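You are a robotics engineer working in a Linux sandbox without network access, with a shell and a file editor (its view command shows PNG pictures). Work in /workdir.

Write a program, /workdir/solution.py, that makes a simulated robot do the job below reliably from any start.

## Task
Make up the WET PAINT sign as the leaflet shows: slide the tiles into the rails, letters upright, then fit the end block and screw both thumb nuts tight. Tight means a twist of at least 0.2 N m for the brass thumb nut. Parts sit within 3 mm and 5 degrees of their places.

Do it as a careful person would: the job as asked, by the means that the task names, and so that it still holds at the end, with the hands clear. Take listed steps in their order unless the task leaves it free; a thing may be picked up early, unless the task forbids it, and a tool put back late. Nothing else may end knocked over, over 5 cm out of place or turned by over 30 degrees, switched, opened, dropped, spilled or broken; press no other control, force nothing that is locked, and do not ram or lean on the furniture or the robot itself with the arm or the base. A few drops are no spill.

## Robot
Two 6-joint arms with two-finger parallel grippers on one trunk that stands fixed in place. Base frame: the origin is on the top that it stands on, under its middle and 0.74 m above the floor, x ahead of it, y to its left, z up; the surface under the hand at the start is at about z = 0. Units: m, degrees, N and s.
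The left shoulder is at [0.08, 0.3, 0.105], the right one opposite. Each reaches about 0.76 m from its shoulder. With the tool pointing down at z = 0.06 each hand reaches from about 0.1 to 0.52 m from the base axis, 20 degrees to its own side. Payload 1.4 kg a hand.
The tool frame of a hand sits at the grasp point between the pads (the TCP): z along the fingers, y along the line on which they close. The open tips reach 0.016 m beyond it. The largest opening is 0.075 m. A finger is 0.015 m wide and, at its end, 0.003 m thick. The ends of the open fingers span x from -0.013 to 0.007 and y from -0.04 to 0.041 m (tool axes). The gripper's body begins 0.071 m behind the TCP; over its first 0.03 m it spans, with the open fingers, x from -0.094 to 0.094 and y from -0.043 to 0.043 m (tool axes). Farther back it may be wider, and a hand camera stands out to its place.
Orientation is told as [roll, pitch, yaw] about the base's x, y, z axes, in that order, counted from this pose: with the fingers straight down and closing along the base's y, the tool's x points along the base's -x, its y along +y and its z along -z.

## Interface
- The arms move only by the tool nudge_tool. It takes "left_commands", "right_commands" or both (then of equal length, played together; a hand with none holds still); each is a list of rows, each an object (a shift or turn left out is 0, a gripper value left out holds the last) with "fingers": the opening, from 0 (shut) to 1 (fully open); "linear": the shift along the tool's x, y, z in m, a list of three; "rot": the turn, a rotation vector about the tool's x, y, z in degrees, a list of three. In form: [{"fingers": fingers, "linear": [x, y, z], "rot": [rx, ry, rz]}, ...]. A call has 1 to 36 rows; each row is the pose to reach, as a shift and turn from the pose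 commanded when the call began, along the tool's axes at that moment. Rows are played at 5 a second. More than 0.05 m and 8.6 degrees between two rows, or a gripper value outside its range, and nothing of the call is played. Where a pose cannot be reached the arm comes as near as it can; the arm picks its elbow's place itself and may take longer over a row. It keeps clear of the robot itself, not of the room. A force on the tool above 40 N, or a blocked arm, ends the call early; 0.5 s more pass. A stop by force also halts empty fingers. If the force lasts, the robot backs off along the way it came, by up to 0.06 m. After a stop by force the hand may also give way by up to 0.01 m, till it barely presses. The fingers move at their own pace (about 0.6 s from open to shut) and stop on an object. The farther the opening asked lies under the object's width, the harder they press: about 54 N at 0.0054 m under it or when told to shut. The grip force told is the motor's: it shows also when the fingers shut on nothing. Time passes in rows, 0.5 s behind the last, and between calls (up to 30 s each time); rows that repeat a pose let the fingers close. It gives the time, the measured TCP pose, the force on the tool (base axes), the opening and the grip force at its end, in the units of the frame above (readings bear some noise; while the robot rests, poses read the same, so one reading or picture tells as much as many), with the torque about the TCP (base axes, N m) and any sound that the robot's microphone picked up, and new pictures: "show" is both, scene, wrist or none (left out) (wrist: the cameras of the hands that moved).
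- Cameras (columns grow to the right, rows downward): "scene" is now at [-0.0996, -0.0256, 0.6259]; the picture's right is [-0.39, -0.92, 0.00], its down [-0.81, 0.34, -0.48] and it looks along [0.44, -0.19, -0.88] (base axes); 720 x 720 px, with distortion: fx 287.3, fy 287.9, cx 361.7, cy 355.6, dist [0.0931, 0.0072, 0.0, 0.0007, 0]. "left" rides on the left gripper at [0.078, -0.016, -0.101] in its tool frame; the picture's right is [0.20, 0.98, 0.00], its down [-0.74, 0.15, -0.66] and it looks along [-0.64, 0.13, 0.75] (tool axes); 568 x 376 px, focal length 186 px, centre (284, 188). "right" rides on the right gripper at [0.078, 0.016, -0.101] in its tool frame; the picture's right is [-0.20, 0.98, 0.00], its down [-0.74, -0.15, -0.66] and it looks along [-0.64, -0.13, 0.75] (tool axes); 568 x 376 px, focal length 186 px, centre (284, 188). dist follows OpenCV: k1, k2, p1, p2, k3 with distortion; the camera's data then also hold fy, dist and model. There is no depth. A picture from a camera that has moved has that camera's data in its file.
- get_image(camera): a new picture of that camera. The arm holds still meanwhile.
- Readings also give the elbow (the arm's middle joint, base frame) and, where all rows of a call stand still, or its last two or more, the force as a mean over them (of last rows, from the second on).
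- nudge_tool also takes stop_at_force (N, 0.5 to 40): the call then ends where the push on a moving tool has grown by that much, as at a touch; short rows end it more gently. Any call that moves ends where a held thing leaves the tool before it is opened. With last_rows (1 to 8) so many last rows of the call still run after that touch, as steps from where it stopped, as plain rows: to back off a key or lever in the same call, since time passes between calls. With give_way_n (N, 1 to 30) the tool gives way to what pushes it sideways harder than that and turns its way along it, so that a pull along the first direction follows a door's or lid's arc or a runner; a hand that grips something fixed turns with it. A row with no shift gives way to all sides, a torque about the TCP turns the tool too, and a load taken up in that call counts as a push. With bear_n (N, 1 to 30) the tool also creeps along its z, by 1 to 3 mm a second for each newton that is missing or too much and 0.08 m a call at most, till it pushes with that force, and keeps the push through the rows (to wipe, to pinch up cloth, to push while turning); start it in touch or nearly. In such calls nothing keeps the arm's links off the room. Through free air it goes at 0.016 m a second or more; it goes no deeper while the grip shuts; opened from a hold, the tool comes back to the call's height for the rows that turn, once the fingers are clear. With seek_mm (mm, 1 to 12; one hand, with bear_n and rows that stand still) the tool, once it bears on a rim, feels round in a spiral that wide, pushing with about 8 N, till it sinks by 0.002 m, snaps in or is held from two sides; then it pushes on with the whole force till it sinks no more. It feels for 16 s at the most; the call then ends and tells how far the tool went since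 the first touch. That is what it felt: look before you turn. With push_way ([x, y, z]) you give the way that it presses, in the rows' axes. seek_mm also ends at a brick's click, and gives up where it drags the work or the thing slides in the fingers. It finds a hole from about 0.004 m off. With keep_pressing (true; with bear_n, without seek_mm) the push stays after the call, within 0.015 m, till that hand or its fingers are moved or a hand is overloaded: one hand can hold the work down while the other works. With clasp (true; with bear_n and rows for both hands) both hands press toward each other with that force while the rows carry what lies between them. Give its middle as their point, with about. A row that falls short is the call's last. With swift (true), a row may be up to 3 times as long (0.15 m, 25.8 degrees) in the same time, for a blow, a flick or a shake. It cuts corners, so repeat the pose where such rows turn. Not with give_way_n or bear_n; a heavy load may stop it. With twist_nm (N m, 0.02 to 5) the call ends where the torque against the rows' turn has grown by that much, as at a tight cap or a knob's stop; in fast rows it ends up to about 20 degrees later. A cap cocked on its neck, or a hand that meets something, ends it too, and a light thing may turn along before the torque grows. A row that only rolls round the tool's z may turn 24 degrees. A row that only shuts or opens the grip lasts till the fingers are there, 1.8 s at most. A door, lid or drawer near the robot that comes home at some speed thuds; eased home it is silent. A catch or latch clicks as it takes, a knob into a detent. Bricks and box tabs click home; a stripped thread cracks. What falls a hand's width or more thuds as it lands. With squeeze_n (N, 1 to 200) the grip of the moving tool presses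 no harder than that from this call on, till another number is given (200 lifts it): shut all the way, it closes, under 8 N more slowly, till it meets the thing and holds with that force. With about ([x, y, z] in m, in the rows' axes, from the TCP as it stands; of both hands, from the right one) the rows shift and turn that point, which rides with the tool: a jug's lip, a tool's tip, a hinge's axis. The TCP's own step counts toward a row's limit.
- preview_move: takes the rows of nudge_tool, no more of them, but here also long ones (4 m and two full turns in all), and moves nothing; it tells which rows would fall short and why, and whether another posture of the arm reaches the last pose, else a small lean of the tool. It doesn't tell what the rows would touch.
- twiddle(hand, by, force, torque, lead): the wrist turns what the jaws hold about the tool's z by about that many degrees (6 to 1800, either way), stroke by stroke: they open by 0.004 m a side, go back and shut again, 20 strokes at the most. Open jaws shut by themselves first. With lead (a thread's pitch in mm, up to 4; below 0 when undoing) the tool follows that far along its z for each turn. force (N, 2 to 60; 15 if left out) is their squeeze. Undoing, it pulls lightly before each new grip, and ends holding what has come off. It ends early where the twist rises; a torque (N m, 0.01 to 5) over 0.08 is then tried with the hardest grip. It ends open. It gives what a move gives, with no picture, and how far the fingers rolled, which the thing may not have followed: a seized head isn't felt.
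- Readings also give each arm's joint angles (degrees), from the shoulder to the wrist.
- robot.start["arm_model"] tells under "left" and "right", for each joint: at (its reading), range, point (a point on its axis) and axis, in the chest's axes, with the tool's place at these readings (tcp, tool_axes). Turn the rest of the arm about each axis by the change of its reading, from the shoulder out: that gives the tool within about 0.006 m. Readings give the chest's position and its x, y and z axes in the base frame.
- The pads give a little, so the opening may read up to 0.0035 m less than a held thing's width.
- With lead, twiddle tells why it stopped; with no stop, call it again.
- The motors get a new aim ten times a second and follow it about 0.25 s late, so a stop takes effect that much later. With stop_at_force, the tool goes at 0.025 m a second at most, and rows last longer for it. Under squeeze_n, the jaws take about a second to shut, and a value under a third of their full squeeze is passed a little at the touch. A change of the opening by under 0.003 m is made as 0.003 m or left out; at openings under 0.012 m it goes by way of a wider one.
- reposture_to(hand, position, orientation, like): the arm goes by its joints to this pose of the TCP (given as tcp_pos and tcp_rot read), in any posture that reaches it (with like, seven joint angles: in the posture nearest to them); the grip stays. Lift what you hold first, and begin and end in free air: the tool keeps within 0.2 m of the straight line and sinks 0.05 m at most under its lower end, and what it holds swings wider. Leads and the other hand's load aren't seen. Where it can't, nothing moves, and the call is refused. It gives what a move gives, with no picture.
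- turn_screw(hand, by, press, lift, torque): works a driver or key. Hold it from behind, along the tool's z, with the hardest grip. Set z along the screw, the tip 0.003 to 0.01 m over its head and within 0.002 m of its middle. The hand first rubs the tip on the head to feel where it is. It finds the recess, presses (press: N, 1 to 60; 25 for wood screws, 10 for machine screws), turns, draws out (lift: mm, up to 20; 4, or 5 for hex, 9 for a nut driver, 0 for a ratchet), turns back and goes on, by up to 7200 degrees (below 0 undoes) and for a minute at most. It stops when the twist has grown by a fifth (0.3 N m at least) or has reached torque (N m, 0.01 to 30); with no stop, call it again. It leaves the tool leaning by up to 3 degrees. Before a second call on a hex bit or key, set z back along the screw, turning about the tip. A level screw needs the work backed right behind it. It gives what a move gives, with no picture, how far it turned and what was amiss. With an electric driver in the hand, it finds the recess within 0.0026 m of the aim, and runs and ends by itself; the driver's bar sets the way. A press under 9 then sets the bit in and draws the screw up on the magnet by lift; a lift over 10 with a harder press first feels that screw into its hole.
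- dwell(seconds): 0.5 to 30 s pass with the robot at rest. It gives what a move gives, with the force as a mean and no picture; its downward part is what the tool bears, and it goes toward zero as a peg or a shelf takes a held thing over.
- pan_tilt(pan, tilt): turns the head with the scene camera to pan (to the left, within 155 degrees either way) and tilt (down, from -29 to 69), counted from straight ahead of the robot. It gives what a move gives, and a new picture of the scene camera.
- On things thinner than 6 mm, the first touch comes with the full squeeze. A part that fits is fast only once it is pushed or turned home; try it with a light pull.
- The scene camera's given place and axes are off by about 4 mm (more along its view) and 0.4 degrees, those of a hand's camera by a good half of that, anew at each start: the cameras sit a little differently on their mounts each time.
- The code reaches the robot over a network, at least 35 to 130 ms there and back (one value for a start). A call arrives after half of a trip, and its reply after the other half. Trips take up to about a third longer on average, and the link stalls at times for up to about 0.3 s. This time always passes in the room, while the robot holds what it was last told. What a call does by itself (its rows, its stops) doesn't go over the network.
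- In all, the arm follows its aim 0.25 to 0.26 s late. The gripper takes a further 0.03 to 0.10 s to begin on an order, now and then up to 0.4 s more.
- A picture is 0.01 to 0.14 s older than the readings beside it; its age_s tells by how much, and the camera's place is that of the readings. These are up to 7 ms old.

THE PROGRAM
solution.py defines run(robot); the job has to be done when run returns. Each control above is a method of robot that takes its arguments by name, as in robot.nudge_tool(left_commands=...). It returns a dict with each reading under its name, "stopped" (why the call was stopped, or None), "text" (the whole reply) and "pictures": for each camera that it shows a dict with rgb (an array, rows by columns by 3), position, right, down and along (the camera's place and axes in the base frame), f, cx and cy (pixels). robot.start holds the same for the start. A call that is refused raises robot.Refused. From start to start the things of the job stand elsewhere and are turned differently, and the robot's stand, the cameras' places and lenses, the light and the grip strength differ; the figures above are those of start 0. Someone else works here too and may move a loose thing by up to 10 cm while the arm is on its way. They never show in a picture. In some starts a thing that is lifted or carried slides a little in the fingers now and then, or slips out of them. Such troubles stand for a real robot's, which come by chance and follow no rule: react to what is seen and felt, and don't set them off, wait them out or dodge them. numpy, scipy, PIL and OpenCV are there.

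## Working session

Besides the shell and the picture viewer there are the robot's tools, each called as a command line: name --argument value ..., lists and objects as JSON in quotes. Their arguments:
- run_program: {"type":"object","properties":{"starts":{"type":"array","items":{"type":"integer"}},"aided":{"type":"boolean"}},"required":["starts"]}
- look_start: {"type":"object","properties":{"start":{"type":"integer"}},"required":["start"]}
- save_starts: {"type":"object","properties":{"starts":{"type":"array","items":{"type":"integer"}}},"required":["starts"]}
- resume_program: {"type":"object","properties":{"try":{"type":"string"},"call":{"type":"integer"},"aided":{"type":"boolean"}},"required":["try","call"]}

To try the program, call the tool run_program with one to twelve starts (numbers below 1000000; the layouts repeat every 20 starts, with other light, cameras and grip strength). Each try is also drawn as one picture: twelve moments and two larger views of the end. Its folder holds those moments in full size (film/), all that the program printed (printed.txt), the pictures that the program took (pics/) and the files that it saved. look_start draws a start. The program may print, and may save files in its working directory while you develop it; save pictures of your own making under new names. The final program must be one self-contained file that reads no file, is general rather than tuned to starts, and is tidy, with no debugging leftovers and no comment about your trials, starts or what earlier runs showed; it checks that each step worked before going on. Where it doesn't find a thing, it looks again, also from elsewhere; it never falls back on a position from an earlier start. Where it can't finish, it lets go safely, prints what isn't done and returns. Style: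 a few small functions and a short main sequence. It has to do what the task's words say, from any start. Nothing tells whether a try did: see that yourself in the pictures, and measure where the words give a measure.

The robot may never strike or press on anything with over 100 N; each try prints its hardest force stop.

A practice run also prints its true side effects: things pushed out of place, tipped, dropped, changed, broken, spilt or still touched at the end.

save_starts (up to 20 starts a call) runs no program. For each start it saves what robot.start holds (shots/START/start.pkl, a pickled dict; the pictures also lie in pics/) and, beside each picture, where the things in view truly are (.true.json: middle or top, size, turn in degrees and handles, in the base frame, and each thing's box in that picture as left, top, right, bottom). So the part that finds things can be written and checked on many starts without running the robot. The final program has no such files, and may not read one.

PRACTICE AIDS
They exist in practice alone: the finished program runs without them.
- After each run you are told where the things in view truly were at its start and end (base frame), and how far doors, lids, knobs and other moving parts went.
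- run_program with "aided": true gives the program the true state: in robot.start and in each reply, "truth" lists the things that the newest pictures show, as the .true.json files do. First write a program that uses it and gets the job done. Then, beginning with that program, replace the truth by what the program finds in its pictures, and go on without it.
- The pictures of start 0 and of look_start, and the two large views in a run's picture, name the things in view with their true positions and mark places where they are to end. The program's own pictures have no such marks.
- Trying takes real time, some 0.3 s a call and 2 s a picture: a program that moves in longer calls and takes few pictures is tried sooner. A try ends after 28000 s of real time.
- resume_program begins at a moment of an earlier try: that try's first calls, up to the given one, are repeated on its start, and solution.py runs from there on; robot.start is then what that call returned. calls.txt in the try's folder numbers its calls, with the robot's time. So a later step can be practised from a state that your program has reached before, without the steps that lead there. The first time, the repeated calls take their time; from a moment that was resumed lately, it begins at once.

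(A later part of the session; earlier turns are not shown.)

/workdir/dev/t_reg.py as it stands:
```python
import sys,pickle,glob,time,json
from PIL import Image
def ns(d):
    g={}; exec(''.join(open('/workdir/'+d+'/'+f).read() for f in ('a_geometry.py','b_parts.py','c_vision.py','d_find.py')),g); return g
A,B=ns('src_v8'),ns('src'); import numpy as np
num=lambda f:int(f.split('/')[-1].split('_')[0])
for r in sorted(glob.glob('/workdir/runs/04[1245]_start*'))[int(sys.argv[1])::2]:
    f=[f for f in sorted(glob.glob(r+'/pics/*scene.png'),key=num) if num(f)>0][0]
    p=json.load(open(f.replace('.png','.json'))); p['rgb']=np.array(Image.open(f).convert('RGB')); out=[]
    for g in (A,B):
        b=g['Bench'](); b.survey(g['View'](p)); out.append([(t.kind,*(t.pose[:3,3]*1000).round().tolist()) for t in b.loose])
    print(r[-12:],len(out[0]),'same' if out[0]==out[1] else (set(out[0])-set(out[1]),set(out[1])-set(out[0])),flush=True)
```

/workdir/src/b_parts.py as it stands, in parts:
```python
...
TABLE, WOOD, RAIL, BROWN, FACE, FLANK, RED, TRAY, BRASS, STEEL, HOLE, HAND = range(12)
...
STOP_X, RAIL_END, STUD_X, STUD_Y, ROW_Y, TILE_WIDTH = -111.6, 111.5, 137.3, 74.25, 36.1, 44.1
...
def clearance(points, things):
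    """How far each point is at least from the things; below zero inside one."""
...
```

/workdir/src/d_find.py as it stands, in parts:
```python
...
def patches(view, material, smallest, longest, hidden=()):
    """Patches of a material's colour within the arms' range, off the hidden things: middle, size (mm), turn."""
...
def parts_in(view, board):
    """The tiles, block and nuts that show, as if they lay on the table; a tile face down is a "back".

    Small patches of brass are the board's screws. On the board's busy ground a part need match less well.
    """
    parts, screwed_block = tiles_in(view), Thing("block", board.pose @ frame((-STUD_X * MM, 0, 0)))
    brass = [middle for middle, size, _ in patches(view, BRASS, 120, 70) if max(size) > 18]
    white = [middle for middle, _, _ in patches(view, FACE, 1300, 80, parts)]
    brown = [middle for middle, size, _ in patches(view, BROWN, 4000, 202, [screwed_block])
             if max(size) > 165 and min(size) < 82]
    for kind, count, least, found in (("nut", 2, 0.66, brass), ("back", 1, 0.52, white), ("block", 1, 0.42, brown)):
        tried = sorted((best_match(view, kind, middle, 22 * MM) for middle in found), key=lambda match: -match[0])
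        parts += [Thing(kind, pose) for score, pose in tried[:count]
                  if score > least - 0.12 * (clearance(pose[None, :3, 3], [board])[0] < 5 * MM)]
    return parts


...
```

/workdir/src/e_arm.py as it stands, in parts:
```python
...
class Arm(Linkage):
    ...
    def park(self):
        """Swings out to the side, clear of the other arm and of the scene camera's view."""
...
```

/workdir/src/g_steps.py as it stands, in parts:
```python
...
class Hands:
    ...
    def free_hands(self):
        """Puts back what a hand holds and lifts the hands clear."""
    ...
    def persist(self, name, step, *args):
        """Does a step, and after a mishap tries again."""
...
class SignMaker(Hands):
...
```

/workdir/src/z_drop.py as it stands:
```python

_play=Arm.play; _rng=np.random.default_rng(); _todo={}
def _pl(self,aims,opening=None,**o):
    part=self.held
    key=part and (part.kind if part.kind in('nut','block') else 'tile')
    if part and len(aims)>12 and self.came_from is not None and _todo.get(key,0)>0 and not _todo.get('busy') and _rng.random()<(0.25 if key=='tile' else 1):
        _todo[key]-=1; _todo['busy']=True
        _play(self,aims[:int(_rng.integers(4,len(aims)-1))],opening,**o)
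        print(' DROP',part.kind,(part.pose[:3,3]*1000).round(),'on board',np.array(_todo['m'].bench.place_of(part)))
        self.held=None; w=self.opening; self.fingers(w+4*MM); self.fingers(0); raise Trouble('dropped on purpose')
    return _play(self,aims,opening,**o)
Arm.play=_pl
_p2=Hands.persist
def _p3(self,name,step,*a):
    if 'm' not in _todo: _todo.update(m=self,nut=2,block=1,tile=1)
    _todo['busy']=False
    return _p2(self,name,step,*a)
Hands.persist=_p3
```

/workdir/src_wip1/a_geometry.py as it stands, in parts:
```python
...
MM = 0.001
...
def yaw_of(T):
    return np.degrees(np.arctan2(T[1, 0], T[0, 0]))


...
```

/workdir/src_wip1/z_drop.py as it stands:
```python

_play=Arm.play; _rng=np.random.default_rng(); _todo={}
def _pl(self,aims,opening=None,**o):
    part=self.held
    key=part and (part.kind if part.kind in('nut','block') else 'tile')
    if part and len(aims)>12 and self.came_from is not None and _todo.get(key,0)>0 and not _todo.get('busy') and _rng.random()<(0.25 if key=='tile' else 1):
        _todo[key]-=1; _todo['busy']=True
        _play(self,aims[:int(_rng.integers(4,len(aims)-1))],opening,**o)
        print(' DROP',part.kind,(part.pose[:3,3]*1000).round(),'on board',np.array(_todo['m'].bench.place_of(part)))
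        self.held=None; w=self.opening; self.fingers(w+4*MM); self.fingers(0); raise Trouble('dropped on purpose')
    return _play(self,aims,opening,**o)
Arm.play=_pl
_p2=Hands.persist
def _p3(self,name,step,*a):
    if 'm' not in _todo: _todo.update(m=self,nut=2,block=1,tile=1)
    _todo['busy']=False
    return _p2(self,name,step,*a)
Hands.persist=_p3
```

View /workdir/tmp/v.png

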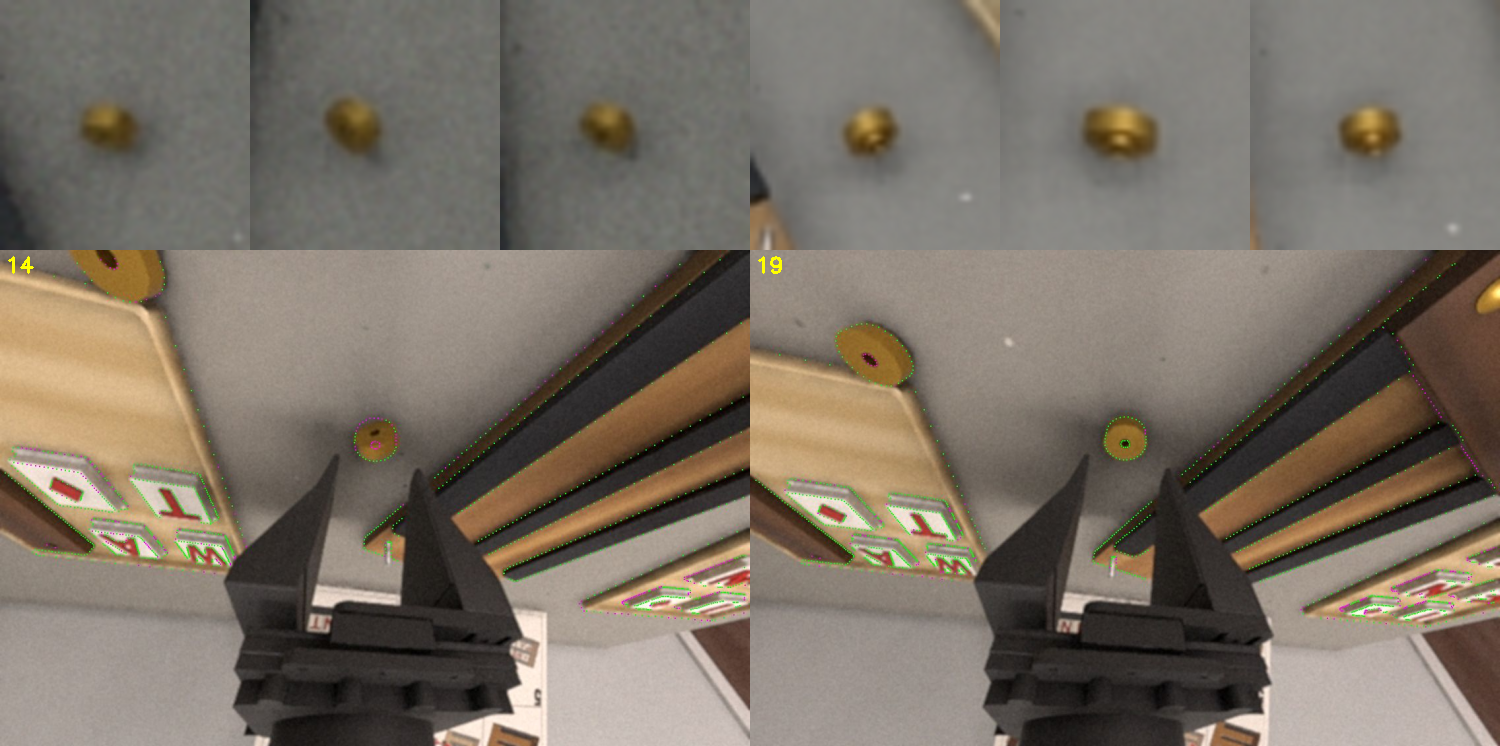

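```bash
cd /workdir && python3 - <<'E'
def sub(f,a,b):
    s=open(f).read(); assert s.count(a)==1,(f,a,s.count(a)); open(f,'w').write(s.replace(a,b))
sub('src/d_find.py','''patches(view, BRASS, 120, 70) if max(size) > 18]
''','''patches(view, BRASS, 120, 70)
             if max(size) > 18 or clearance(middle[None], [screwed_block])[0] > 10 * MM]
''')
sub('src/d_find.py',"Small patches of brass are the board's screws. On the board's busy ground a part need match less well.","Small patches of brass on the screwed block are screws. On the board's busy ground a part need match less well.")
E
(python3 dev/t_reg.py 0 > tmp/r0.txt 2>&1 & python3 dev/t_reg.py 1 > tmp/r1.txt 2>&1; wait); cat tmp/r0.txt tmp/r1.txt | grep -v "13 same"; cat tmp/r0.txt tmp/r1.txt | wc -l; python3 dev/t_block.py; cat dev/t_cand.py | head -30; cat dev/t_find.py | head -40
```

```text
041_start301 12 same
041_start312 12 same
042_start300 12 same
042_start304 13 ({('block', 379.0, -531.0, 4.0)}, {('block', 382.0, -531.0, 4.0)})
042_start321 12 same
045_start400 12 same
041_start305 12 (set(), {('block', 434.0, -622.0, 4.0)})
041_start319 13 ({('block', 380.0, -445.0, 4.0)}, {('block', 376.0, -445.0, 4.0)})
045_start401 12 same
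34
504 [([472.0, -311.0], [176.0, 50.0], '0.49'), ([444.0, 604.0], [288.0, 308.0], '0.27')] at truth 0.49
   colour at truth [-0.31  0.21  0.14]
513 [([385.0, -261.0], [106.0, 187.0], '0.42'), ([444.0, 616.0], [264.0, 308.0], '0.26')] at truth 0.55
   colour at truth [-0.3   0.18  0.1 ]
507 [([540.0, -274.0], [29.0, 113.0], '0.36'), ([236.0, -110.0], [184.0, 64.0], '0.39'), ([389.0, 664.0], [390.0, 185.0], '0.30')] at truth 0.39
   colour at truth [-0.27  0.23  0.17]
511 [([311.0, -317.0], [70.0, 186.0], '0.53'), ([244.0, -261.0], [48.0, 52.0], '0.23'), ([450.0, 613.0], [270.0, 296.0], '0.27')] at truth 0.51
   colour at truth [-0.28  0.23  0.17]
import sys; sys.path.insert(0,'/workdir/dev')
from t_block import *
fs=[]
for r in sorted(glob.glob('/workdir/runs/04[1245]_start*')): fs.append(([f for f in sorted(glob.glob(r+'/pics/*scene.png'),key=num) if num(f)>0][0],0))
for r in sorted(glob.glob('/workdir/runs/046_start*')): fs+=[(f,1) for f in sorted(glob.glob(r+'/pics/*scene.png'),key=num)[-3:]]
for f,full in fs[int(sys.argv[1])::2]:
    v=load(f); b=bench() if full else Bench(); s,b.board.pose=best_match(v,'board',(0.3,0,0),0.4,b.board.shape); sb=Thing("block", b.board.pose @ frame((-STUD_X * MM, 0, 0)))
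    d=lambda k,ps:' '.join('(%d,%d)%dx%d:%.2f'%(*m[:2]*1000,*sorted(s),best_match(v,k,m,22*MM)[0]) for m,s,_ in ps)
    print(f.split('/')[3][-3:],'B',d('block',patches(v,BROWN,3000,260,[sb])),'N',d('nut',patches(v,BRASS,120,70)),flush=True)
import sys,pickle,glob,time
exec(''.join(open('/workdir/src/'+f).read() for f in ('a_geometry.py','b_parts.py','c_vision.py','d_find.py')))
def kind(n): return 'board' if 'board' in n else 'tray' if 'tray' in n else 'block' if n=='end block' else 'nut' if 'nut' in n else ('*' if 'diamond' in n else n.split()[1].upper()) if 'tile' in n else None
rs=[(f[18:25],pickle.load(open(f,'rb'))[0][1]) for f in sorted(glob.glob('/workdir/runs/013*/log.pkl'))]
if len(sys.argv)>1:
    import json; rs=[]
    for n in range(20):
        r=pickle.load(open(f'/workdir/shots/{n}/start.pkl','rb')); r['truth']=json.load(open(glob.glob(f'/workdir/shots/{n}/pics/*scene.true.json')[0]))['things']; rs.append((n,r))
for f,r in rs:
    v=View(r['pictures']['scene']); T=[(kind(x['name']),x) for x in r['truth']]
    def err(k,p):
        c=[x for kk,x in T if kk==k]
        if not c: return '?'
        x=min(c,key=lambda x:norm(x['centre'][:2]-p[:2,3])); return '%d/%d%s'%(norm(x['centre'][:2]-p[:2,3])*1000,wrap(yaw_of(p)-x['yaw'],{'nut':1,'tray':180,'block':180}.get(k,360)),'' if abs(p[2,3]-x['foot_top_z'][0])<1e-3 else 'Z')
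    t0=time.time(); b=Bench()
    try: b.survey(v)
    except Trouble as e: print(f,e); continue
    print(f,len(b.things),len([k for k,_ in T if k]),' '.join('%s:%s'%(t.kind,err(t.kind,t.pose)) for t in b.things),'(%.1fs)'%(time.time()-t0))
```

```bash
cd /workdir && sed -i 's/_play(self,aims\[:int(_rng.integers(4,len(aims)-1))\],opening,\*\*o)/_play(self,aims[:int(_rng.integers(3,13))],opening,**o)/' src/z_drop.py && cat > src/z_short.py <<'E'

def _run(robot):
    maker = SignMaker(robot)
    try:
        maker.persist("finding the parts", maker.calibrate)
        maker.persist("the end block", maker.fit_block)
        for y in (STUD_Y, -STUD_Y):
            maker.persist("a thumb nut", maker.fit_nut, y)
        print("The sign is made up.")
    except Trouble as step:
        print(f"Not done: {step} and what follows it.")
    maker.free_hands()
    for arm in maker.arms:
        with contextlib.suppress(*maker.mishaps):
            arm.park()
_hil=how_it_lies
def how_it_lies(view,nut,things):
    r=_hil(view,nut,things); print(' LIES',r.kind,(r.pose[:3,3]*1000).round(),'%.0f'%yaw_of(r.pose)); return r
E
./mk.sh z_debug.py z_drop.py z_short.py
```

```text
1742 solution.py
```

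run_program --starts '[540,542,544,547,549,551,553,555]'

```text
start 540: the program ran to its end; ended at 578 s after 206 calls; force stops 0; side effects: none; picture: runs/050_start540/film.png
truly, at the start (base frame, m): railed sign board middle [0.305, -0.224, 0.019], turned 41.0 degrees; diamond tile middle [0.434, 0.081, 0.011], turned -88.0 degrees; letter w tile middle [0.465, -0.526, 0.011], turned -97.0 degrees; letter e tile middle [0.345, 0.169, 0.011], turned -88.0 degrees; letter t tile middle [0.262, 0.076, 0.011], turned -88.0 degrees; diamond tile middle [0.371, -0.59, 0.011], turned -97.0 degrees; letter p tile middle [0.259, 0.166, 0.011], turned -88.0 degrees; letter a tile middle [0.457, -0.6, 0.011], turned -97.0 degrees; letter i tile middle [0.431, 0.171, 0.011], turned -88.0 degrees; letter n tile middle [0.348, 0.079, 0.011], turned -88.0 degrees; letter t tile middle [0.38, -0.516, 0.011], turned -97.0 degrees; end block middle [0.392, -0.67, 0.01], turned -97.0 degrees; brass thumb nut middle [0.106, -0.461, 0.007], turned -152.0 degrees; brass thumb nut middle [0.257, -0.564, 0.011], turned -47.0 degrees; tile tray middle [0.346, 0.124, 0.007], turned -88.0 degrees; end block tray middle [0.371, -0.593, 0.007], turned -97.0 degrees
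truly, at the end (base frame, m): railed sign board middle [0.305, -0.224, 0.019], turned 41.0 degrees; diamond tile middle [0.434, 0.081, 0.011], turned -88.0 degrees; letter w tile middle [0.465, -0.526, 0.011], turned -97.0 degrees; letter e tile middle [0.345, 0.169, 0.011], turned -88.0 degrees; letter t tile middle [0.262, 0.076, 0.011], turned -88.0 degrees; diamond tile middle [0.371, -0.59, 0.011], turned -97.0 degrees; letter p tile middle [0.259, 0.166, 0.011], turned -88.0 degrees; letter a tile middle [0.457, -0.6, 0.011], turned -97.0 degrees; letter i tile middle [0.431, 0.171, 0.011], turned -88.0 degrees; letter n tile middle [0.348, 0.079, 0.011], turned -88.0 degrees; letter t tile middle [0.38, -0.516, 0.011], turned -97.0 degrees; end block middle [0.454, -0.54, 0.024], turned -107.0 degrees; brass thumb nut middle [0.257, -0.564, 0.011], turned -47.0 degrees; end block tray middle [0.371, -0.593, 0.007], turned -97.0 degrees; orange t-shirt middle [0.297, -0.84, 0.035], its own corners (two of the hem, then the upper outer ends) [[0.216, -0.835, 0.002], [0.292, -0.817, 0.001], [0.313, -0.938, 0.001], [0.236, -0.767, 0.003]], the middle of its top edge [0.389, -0.893, 0.002], 17% lying open

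start 542: the program ran to its end; ended at 1669 s after 1075 calls; force stops 0; side effects: none; picture: runs/050_start542/film.png
truly, at the start (base frame, m): railed sign board middle [0.362, -0.144, 0.019], turned -104.0 degrees; diamond tile middle [0.45, 0.154, 0.011], turned -95.0 degrees; letter w tile middle [0.396, -0.449, 0.011], turned -76.0 degrees; letter e tile middle [0.371, 0.251, 0.011], turned -95.0 degrees; letter t tile middle [0.278, 0.169, 0.011], turned -95.0 degrees; diamond tile middle [0.331, -0.543, 0.011], turned -76.0 degrees; letter p tile middle [0.286, 0.258, 0.011], turned -95.0 degrees; letter a tile middle [0.414, -0.521, 0.011], turned -76.0 degrees; letter i tile middle [0.457, 0.244, 0.011], turned -95.0 degrees; letter n tile middle [0.364, 0.162, 0.011], turned -95.0 degrees; letter t tile middle [0.312, -0.47, 0.011], turned -76.0 degrees; end block middle [0.379, -0.61, 0.01], turned -76.0 degrees; brass thumb nut middle [0.27, -0.362, 0.007], turned -42.0 degrees; brass thumb nut middle [0.144, -0.313, 0.007], turned -163.0 degrees; tile tray middle [0.368, 0.206, 0.007], turned -95.0 degrees; end block tray middle [0.332, -0.546, 0.007], turned -76.0 degrees
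truly, at the end (base frame, m): railed sign board middle [0.39, 0.05, 0.019], turned -85.0 degrees; diamond tile middle [0.418, 0.284, 0.011], turned -85.0 degrees; letter w tile middle [0.396, -0.449, 0.011], turned -76.0 degrees; letter e tile middle [0.324, 0.365, 0.011], turned -85.0 degrees; letter t tile middle [0.247, 0.268, 0.011], turned -85.0 degrees; diamond tile middle [0.331, -0.543, 0.011], turned -76.0 degrees; letter p tile middle [0.238, 0.358, 0.011], turned -85.0 degrees; letter a tile middle [0.414, -0.521, 0.011], turned -76.0 degrees; letter i tile middle [0.41, 0.373, 0.011], turned -85.0 degrees; letter n tile middle [0.332, 0.276, 0.011], turned -85.0 degrees; letter t tile middle [0.312, -0.47, 0.011], turned -76.0 degrees; end block middle [0.403, -0.085, 0.02], turned -85.0 degrees; brass thumb nut middle [0.329, -0.093, 0.033], turned 169.0 degrees; brass thumb nut middle [0.477, -0.079, 0.033], turned 171.0 degrees; end block tray middle [0.332, -0.546, 0.007], turned -76.0 degrees; orange t-shirt middle [0.297, -0.79, 0.035], its own corners (two of the hem, then the upper outer ends) [[0.216, -0.785, 0.002], [0.292, -0.767, 0.001], [0.313, -0.888, 0.001], [0.236, -0.717, 0.003]], the middle of its top edge [0.389, -0.843, 0.002], 17% lying open

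start 544: the program ran to its end; ended at 1956 s after 741 calls; force stops 0; side effects: none; picture: runs/050_start544/film.png
truly, at the start (base frame, m): railed sign board middle [0.393, -0.105, 0.019], turned 87.0 degrees; diamond tile middle [0.418, 0.169, 0.011], turned -85.0 degrees; letter w tile middle [0.438, -0.38, 0.011], turned -89.0 degrees; letter e tile middle [0.325, 0.252, 0.011], turned -85.0 degrees; letter t tile middle [0.247, 0.155, 0.011], turned -85.0 degrees; diamond tile middle [0.354, -0.457, 0.011], turned -89.0 degrees; letter p tile middle [0.239, 0.244, 0.011], turned -85.0 degrees; letter a tile middle [0.44, -0.455, 0.011], turned -89.0 degrees; letter i tile middle [0.411, 0.259, 0.011], turned -85.0 degrees; letter n tile middle [0.333, 0.162, 0.011], turned -85.0 degrees; letter t tile middle [0.352, -0.382, 0.011], turned -89.0 degrees; end block middle [0.386, -0.533, 0.01], turned -89.0 degrees; brass thumb nut middle [0.247, -0.275, 0.007], turned -129.0 degrees; tile tray middle [0.329, 0.207, 0.007], turned -85.0 degrees; end block tray middle [0.354, -0.46, 0.007], turned -89.0 degrees; wet paint sign leaflet middle [0.623, -0.082, 0.133], turned -90.0 degrees
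truly, at the end (base frame, m): railed sign board middle [0.392, -0.105, 0.019], turned 87.0 degrees; diamond tile middle [0.418, 0.169, 0.011], turned -85.0 degrees; letter w tile middle [0.438, -0.38, 0.011], turned -89.0 degrees; letter e tile middle [0.325, 0.252, 0.011], turned -85.0 degrees; letter t tile middle [0.247, 0.155, 0.011], turned -85.0 degrees; diamond tile middle [0.354, -0.457, 0.011], turned -89.0 degrees; letter p tile middle [0.239, 0.244, 0.011], turned -85.0 degrees; letter a tile middle [0.44, -0.455, 0.011], turned -89.0 degrees; letter i tile middle [0.411, 0.259, 0.011], turned -85.0 degrees; letter n tile middle [0.333, 0.162, 0.011], turned -85.0 degrees; letter t tile middle [0.352, -0.382, 0.011], turned -89.0 degrees; end block middle [0.398, 0.033, 0.02], turned -93.0 degrees; brass thumb nut middle [0.48, -0.238, 0.014], turned 87.0 degrees; brass thumb nut middle [0.325, 0.036, 0.033], turned 129.0 degrees; orange t-shirt middle [0.297, -0.74, 0.035], its own corners (two of the hem, then the upper outer ends) [[0.216, -0.735, 0.002], [0.292, -0.717, 0.001], [0.313, -0.838, 0.001], [0.236, -0.667, 0.003]], the middle of its top edge [0.389, -0.793, 0.002], 17% lying open; end block tray middle [0.354, -0.46, 0.007], turned -89.0 degrees

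start 547: the program ran to its end; ended at 1225 s after 597 calls; force stops 0; side effects: none; picture: runs/050_start547/film.png
truly, at the start (base frame, m): railed sign board middle [0.253, -0.006, 0.019], turned -161.0 degrees; diamond tile middle [0.35, 0.264, 0.011], turned -94.0 degrees; letter w tile middle [0.378, -0.375, 0.011], turned -95.0 degrees; letter e tile middle [0.27, 0.359, 0.011], turned -94.0 degrees; letter t tile middle [0.179, 0.275, 0.011], turned -94.0 degrees; diamond tile middle [0.286, -0.442, 0.011], turned -95.0 degrees; letter p tile middle [0.184, 0.365, 0.011], turned -94.0 degrees; letter a tile middle [0.371, -0.449, 0.011], turned -95.0 degrees; letter i tile middle [0.356, 0.354, 0.011], turned -94.0 degrees; letter n tile middle [0.264, 0.27, 0.011], turned -94.0 degrees; letter t tile middle [0.293, -0.367, 0.011], turned -95.0 degrees; end block middle [0.309, -0.521, 0.01], turned -95.0 degrees; brass thumb nut middle [0.206, -0.232, 0.007], turned -95.0 degrees; tile tray middle [0.267, 0.314, 0.007], turned -94.0 degrees; wet paint sign leaflet middle [0.554, -0.183, 0.133], turned -91.0 degrees; end block tray middle [0.286, -0.445, 0.007], turned -95.0 degrees
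truly, at the end (base frame, m): railed sign board middle [0.251, -0.003, 0.019], turned -163.0 degrees; diamond tile middle [0.35, 0.264, 0.011], turned -94.0 degrees; letter w tile middle [0.381, -0.375, 0.011], turned -96.0 degrees; letter e tile middle [0.27, 0.359, 0.011], turned -94.0 degrees; letter t tile middle [0.179, 0.275, 0.011], turned -94.0 degrees; diamond tile middle [0.289, -0.442, 0.011], turned -96.0 degrees; letter p tile middle [0.184, 0.365, 0.011], turned -94.0 degrees; letter a tile middle [0.374, -0.45, 0.011], turned -96.0 degrees; letter i tile middle [0.356, 0.354, 0.011], turned -94.0 degrees; letter n tile middle [0.264, 0.27, 0.011], turned -94.0 degrees; letter t tile middle [0.298, -0.372, 0.011], turned -96.0 degrees; end block middle [0.121, -0.043, 0.02], turned 17.0 degrees; brass thumb nut middle [0.099, 0.027, 0.033], turned 35.0 degrees; brass thumb nut middle [0.143, -0.114, 0.033], turned -105.0 degrees; orange t-shirt middle [0.247, -0.69, 0.035], its own corners (two of the hem, then the upper outer ends) [[0.166, -0.685, 0.002], [0.242, -0.667, 0.001], [0.263, -0.788, 0.001], [0.186, -0.617, 0.003]], the middle of its top edge [0.339, -0.743, 0.002], 17% lying open; end block tray middle [0.289, -0.444, 0.007], turned -96.0 degrees

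start 549: the program ran to its end; ended at 390 s after 156 calls; force stops 0; side effects: none; picture: runs/050_start549/film.png
truly, at the start (base frame, m): railed sign board middle [0.279, 0.121, 0.019], turned -5.0 degrees; diamond tile middle [0.437, 0.405, 0.011], turned -81.0 degrees; letter w tile middle [0.465, -0.187, 0.011], turned -85.0 degrees; letter e tile middle [0.338, 0.481, 0.011], turned -81.0 degrees; letter t tile middle [0.267, 0.379, 0.011], turned -81.0 degrees; diamond tile middle [0.386, -0.269, 0.011], turned -85.0 degrees; letter p tile middle [0.253, 0.467, 0.011], turned -81.0 degrees; letter a tile middle [0.471, -0.262, 0.011], turned -85.0 degrees; letter i tile middle [0.423, 0.494, 0.011], turned -81.0 degrees; letter n tile middle [0.352, 0.392, 0.011], turned -81.0 degrees; letter t tile middle [0.38, -0.194, 0.011], turned -85.0 degrees; end block middle [0.421, -0.343, 0.01], turned -85.0 degrees; brass thumb nut middle [0.267, -0.191, 0.011], turned -125.0 degrees; brass thumb nut middle [0.12, -0.132, 0.007], turned -35.0 degrees; end block tray middle [0.386, -0.272, 0.007], turned -85.0 degrees; tile tray middle [0.345, 0.436, 0.007], turned -81.0 degrees
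truly, at the end (base frame, m): railed sign board middle [0.279, 0.121, 0.019], turned -5.0 degrees; diamond tile middle [0.437, 0.405, 0.011], turned -81.0 degrees; letter w tile middle [0.465, -0.187, 0.011], turned -85.0 degrees; letter e tile middle [0.338, 0.481, 0.011], turned -81.0 degrees; letter t tile middle [0.267, 0.379, 0.011], turned -81.0 degrees; diamond tile middle [0.386, -0.269, 0.011], turned -85.0 degrees; letter p tile middle [0.253, 0.467, 0.011], turned -81.0 degrees; letter a tile middle [0.471, -0.262, 0.011], turned -85.0 degrees; letter i tile middle [0.423, 0.494, 0.011], turned -81.0 degrees; letter n tile middle [0.352, 0.392, 0.011], turned -81.0 degrees; letter t tile middle [0.38, -0.194, 0.011], turned -85.0 degrees; end block middle [0.416, -0.298, 0.02], turned -65.0 degrees; brass thumb nut middle [0.267, -0.191, 0.011], turned -125.0 degrees; brass thumb nut middle [0.12, -0.132, 0.007], turned -35.0 degrees; orange t-shirt middle [0.297, -0.54, 0.035], its own corners (two of the hem, then the upper outer ends) [[0.216, -0.535, 0.002], [0.292, -0.517, 0.001], [0.313, -0.638, 0.001], [0.236, -0.467, 0.003]], the middle of its top edge [0.389, -0.593, 0.002], 17% lying open; tile tray middle [0.345, 0.436, 0.007], turned -81.0 degrees

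start 551: the program ran to its end; ended at 395 s after 159 calls; force stops 0; side effects: none; picture: runs/050_start551/film.png
truly, at the start (base frame, m): railed sign board middle [0.304, -0.133, 0.019], turned -105.0 degrees; diamond tile middle [0.443, 0.147, 0.011], turned -94.0 degrees; letter w tile middle [0.414, -0.374, 0.011], turned -84.0 degrees; letter e tile middle [0.363, 0.243, 0.011], turned -94.0 degrees; letter t tile middle [0.272, 0.159, 0.011], turned -94.0 degrees; diamond tile middle [0.337, -0.459, 0.011], turned -84.0 degrees; letter p tile middle [0.278, 0.249, 0.011], turned -94.0 degrees; letter a tile middle [0.422, -0.449, 0.011], turned -84.0 degrees; letter i tile middle [0.449, 0.237, 0.011], turned -94.0 degrees; letter n tile middle [0.358, 0.153, 0.011], turned -94.0 degrees; letter t tile middle [0.329, -0.384, 0.011], turned -84.0 degrees; end block middle [0.376, -0.532, 0.01], turned -84.0 degrees; brass thumb nut middle [0.234, -0.379, 0.011], turned 81.0 degrees; tile tray middle [0.361, 0.198, 0.007], turned -94.0 degrees; end block tray middle [0.337, -0.462, 0.007], turned -84.0 degrees; wet paint sign leaflet middle [0.631, -0.107, 0.133], turned -90.0 degrees
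truly, at the end (base frame, m): railed sign board middle [0.304, -0.133, 0.019], turned -105.0 degrees; diamond tile middle [0.443, 0.147, 0.011], turned -94.0 degrees; letter w tile middle [0.414, -0.374, 0.011], turned -84.0 degrees; letter e tile middle [0.363, 0.243, 0.011], turned -94.0 degrees; letter t tile middle [0.272, 0.159, 0.011], turned -94.0 degrees; diamond tile middle [0.285, -0.445, 0.011], turned -83.0 degrees; letter p tile middle [0.278, 0.249, 0.011], turned -94.0 degrees; letter a tile middle [0.422, -0.449, 0.011], turned -84.0 degrees; letter i tile middle [0.449, 0.237, 0.011], turned -94.0 degrees; letter n tile middle [0.358, 0.153, 0.011], turned -94.0 degrees; letter t tile middle [0.329, -0.384, 0.011], turned -84.0 degrees; end block middle [0.37, -0.448, 0.024], turned -89.0 degrees; brass thumb nut middle [0.234, -0.379, 0.011], turned 81.0 degrees; brass thumb nut middle [0.22, -0.449, 0.011], turned -103.0 degrees; orange t-shirt middle [0.297, -0.74, 0.035], its own corners (two of the hem, then the upper outer ends) [[0.216, -0.735, 0.002], [0.292, -0.717, 0.001], [0.313, -0.838, 0.001], [0.236, -0.667, 0.003]], the middle of its top edge [0.389, -0.793, 0.002], 17% lying open; end block tray middle [0.337, -0.462, 0.007], turned -84.0 degrees

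start 553: the program ran to its end; ended at 538 s after 243 calls; force stops 0; side effects: none; picture: runs/050_start553/film.png
truly, at the start (base frame, m): railed sign board middle [0.352, -0.094, 0.019], turned -88.0 degrees; diamond tile middle [0.452, 0.188, 0.011], turned -92.0 degrees; letter w tile middle [0.449, -0.359, 0.011], turned -98.0 degrees; letter e tile middle [0.369, 0.281, 0.011], turned -92.0 degrees; letter t tile middle [0.28, 0.194, 0.011], turned -92.0 degrees; diamond tile middle [0.353, -0.421, 0.011], turned -98.0 degrees; letter p tile middle [0.283, 0.284, 0.011], turned -92.0 degrees; letter a tile middle [0.439, -0.433, 0.011], turned -98.0 degrees; letter i tile middle [0.455, 0.278, 0.011], turned -92.0 degrees; letter n tile middle [0.366, 0.191, 0.011], turned -92.0 degrees; letter t tile middle [0.364, -0.347, 0.011], turned -98.0 degrees; end block middle [0.372, -0.502, 0.01], turned -98.0 degrees; brass thumb nut middle [0.191, -0.237, 0.007], turned 44.0 degrees; brass thumb nut middle [0.264, -0.411, 0.011], turned 82.0 degrees; tile tray middle [0.368, 0.236, 0.007], turned -92.0 degrees; end block tray middle [0.353, -0.424, 0.007], turned -98.0 degrees
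truly, at the end (base frame, m): railed sign board middle [0.352, -0.094, 0.019], turned -88.0 degrees; diamond tile middle [0.452, 0.188, 0.011], turned -92.0 degrees; letter w tile middle [0.449, -0.359, 0.011], turned -98.0 degrees; letter e tile middle [0.369, 0.281, 0.011], turned -92.0 degrees; letter t tile middle [0.28, 0.194, 0.011], turned -92.0 degrees; diamond tile middle [0.353, -0.421, 0.011], turned -98.0 degrees; letter p tile middle [0.283, 0.284, 0.011], turned -92.0 degrees; letter a tile middle [0.439, -0.433, 0.011], turned -98.0 degrees; letter i tile middle [0.455, 0.278, 0.011], turned -92.0 degrees; letter n tile middle [0.366, 0.191, 0.011], turned -92.0 degrees; letter t tile middle [0.364, -0.347, 0.011], turned -98.0 degrees; end block middle [0.371, -0.266, 0.016], turned -85.0 degrees; brass thumb nut middle [0.191, -0.237, 0.007], turned 44.0 degrees; brass thumb nut middle [0.264, -0.411, 0.011], turned 82.0 degrees; orange t-shirt middle [0.297, -0.74, 0.035], its own corners (two of the hem, then the upper outer ends) [[0.216, -0.735, 0.002], [0.292, -0.717, 0.001], [0.313, -0.838, 0.001], [0.236, -0.667, 0.003]], the middle of its top edge [0.389, -0.793, 0.002], 17% lying open; end block tray middle [0.353, -0.424, 0.007], turned -98.0 degrees

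start 555: the program ran to its end; ended at 1176 s after 611 calls; force stops 0; side effects: none; picture: runs/050_start555/film.png
truly, at the start (base frame, m): railed sign board middle [0.361, -0.089, 0.019], turned -93.0 degrees; diamond tile middle [0.398, 0.186, 0.011], turned -101.0 degrees; letter w tile middle [0.472, -0.393, 0.011], turned -85.0 degrees; letter e tile middle [0.331, 0.291, 0.011], turned -101.0 degrees; letter t tile middle [0.229, 0.22, 0.011], turned -101.0 degrees; diamond tile middle [0.393, -0.475, 0.011], turned -85.0 degrees; letter p tile middle [0.247, 0.308, 0.011], turned -101.0 degrees; letter a tile middle [0.479, -0.468, 0.011], turned -85.0 degrees; letter i tile middle [0.416, 0.274, 0.011], turned -101.0 degrees; letter n tile middle [0.313, 0.203, 0.011], turned -101.0 degrees; letter t tile middle [0.386, -0.4, 0.011], turned -85.0 degrees; end block middle [0.429, -0.549, 0.01], turned -85.0 degrees; brass thumb nut middle [0.159, -0.239, 0.007], turned 120.0 degrees; tile tray middle [0.322, 0.247, 0.007], turned -101.0 degrees; end block tray middle [0.393, -0.478, 0.007], turned -85.0 degrees; orange t-shirt middle [0.297, -0.74, 0.035], its own corners (two of the hem, then the upper outer ends) [[0.216, -0.735, 0.002], [0.292, -0.717, 0.001], [0.313, -0.838, 0.001], [0.236, -0.667, 0.003]], the middle of its top edge [0.389, -0.793, 0.002], 17% lying open
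truly, at the end (base frame, m): railed sign board middle [0.363, -0.088, 0.019], turned -93.0 degrees; diamond tile middle [0.398, 0.186, 0.011], turned -101.0 degrees; letter w tile middle [0.472, -0.394, 0.011], turned -85.0 degrees; letter e tile middle [0.331, 0.291, 0.011], turned -101.0 degrees; letter t tile middle [0.229, 0.22, 0.011], turned -101.0 degrees; diamond tile middle [0.393, -0.476, 0.011], turned -85.0 degrees; letter p tile middle [0.247, 0.308, 0.011], turned -101.0 degrees; letter a tile middle [0.479, -0.468, 0.011], turned -85.0 degrees; letter i tile middle [0.416, 0.274, 0.011], turned -101.0 degrees; letter n tile middle [0.313, 0.203, 0.011], turned -101.0 degrees; letter t tile middle [0.386, -0.401, 0.011], turned -85.0 degrees; end block middle [0.357, -0.224, 0.02], turned -93.0 degrees; brass thumb nut middle [0.431, -0.228, 0.033], turned 158.0 degrees; brass thumb nut middle [0.283, -0.221, 0.033], turned -140.0 degrees; orange t-shirt middle [0.297, -0.74, 0.035], its own corners (two of the hem, then the upper outer ends) [[0.216, -0.735, 0.002], [0.292, -0.717, 0.001], [0.313, -0.838, 0.001], [0.236, -0.667, 0.003]], the middle of its top edge [0.389, -0.793, 0.002], 17% lying open; end block tray middle [0.393, -0.479, 0.007], turned -85.0 degrees
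```

```bash
cd /workdir; for d in runs/050_start*; do echo "---- $d"; grep "DROP\|LIES [su]\|^the end\|^a thumb\|^Not\|^The\|!!\|Trace\|Error" $d/out.txt | grep -v "on purpose"| cut -c1-150; done
```

```text
---- runs/050_start540
 DROP block [ 455. -542.   46.] on board [ -89.6 -337.4   46.2 -146.9]
the end block: the block is not where it was
the end block: no block part is to be found
the end block: the block is not where it was
the end block: the block is not where it was
the end block: no block part is to be found
the end block: the block is not where it was
Not done: the end block and what follows it.
---- runs/050_start542
 DROP block [ 386. -366.   47.] on board [211.   72.9  47.3   8.7]
 DROP nut [ 363. -330.   49.] on board [181.6  41.3  49.2 -27.3]
a thumb nut: the nut is not on its stud
a thumb nut: the right hand does not get to its place
a thumb nut: the nut is not where it was
 DROP nut [483. -79.  31.] on board [ 91.3 -95.1  31.4 118.4]
 LIES standing nut [303.   0.  -1.] 89
a thumb nut: it was a fallen, standing nut
The sign is made up.
---- runs/050_start544
 DROP block [ 478. -343.   50.] on board [-226.3  -97.2   49.8 -177. ]
the end block: the block is not where it was
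the end block: the block is not where it was
the end block: the block is not where it was
a thumb nut: the nut is not where it was
 DROP nut [ 342. -308.   44.] on board [-199.3   39.6   44.3   93. ]
a thumb nut: the nut is not on its stud
a thumb nut: no nut part is to be found
a thumb nut: no nut part is to be found
a thumb nut: no nut part is to be found
a thumb nut: no nut part is to be found
a thumb nut: no nut part is to be found
a thumb nut: no nut part is to be found
a thumb nut: no nut part is to be found
Not done: a thumb nut and what follows it.
---- runs/050_start547
 DROP block [ 350. -263.   49.] on board [-10.7 280.2  48.9 113. ]
 DROP nut [ 288. -338.   49.] on board [ 67.4 334.8  48.   -5.8]
a thumb nut: the right hand does not get to its place
a thumb nut: the right hand does not get to its place
 LIES standing nut [ 290. -340.    4.] 25
a thumb nut: the right hand does not get to its place
The sign is made up.
---- runs/050_start549
 DROP block [ 409. -281.   46.] on board [ 163.5 -394.3   46.6  -53.7]
the end block: the block is not where it was
the end block: the block is not where it was
the end block: the block is not where it was
the end block: the block is not where it was
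the end block: the block is not where it was
the end block: the block is not where it was
Not done: the end block and what follows it.
---- runs/050_start551
 DROP block [ 377. -454.   46.] on board [287.1 146.3  45.6  16. ]
the end block: the block is not where it was
the end block: the block is not where it was
the end block: the block is not where it was
the end block: the block is not where it was
the end block: the block is not where it was
the end block: the block is not where it was
Not done: the end block and what follows it.
---- runs/050_start553
 DROP block [ 371. -258.   47.] on board [161.1   9.7  46.3  -1. ]
the end block: the right hand does not get to its place
the end block: the right hand does not get to its place
the end block: the right hand does not get to its place
the end block: the block is not where it was
the end block: the block has been moved
the end block: the block is not where it was
Not done: the end block and what follows it.
---- runs/050_start555
 DROP block [ 420. -323.   48.] on board [236.   71.3  47.8   3.5]
the end block: the right hand does not get to its place
a thumb nut: the nut has been moved
 DROP nut [ 278. -338.   48.] on board [259.7 -70.6  48.  -65.2]
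 DROP nut [ 251. -415.   50.] on board [337.3 -97.1  50.  -71.6]
The sign is made up.
```

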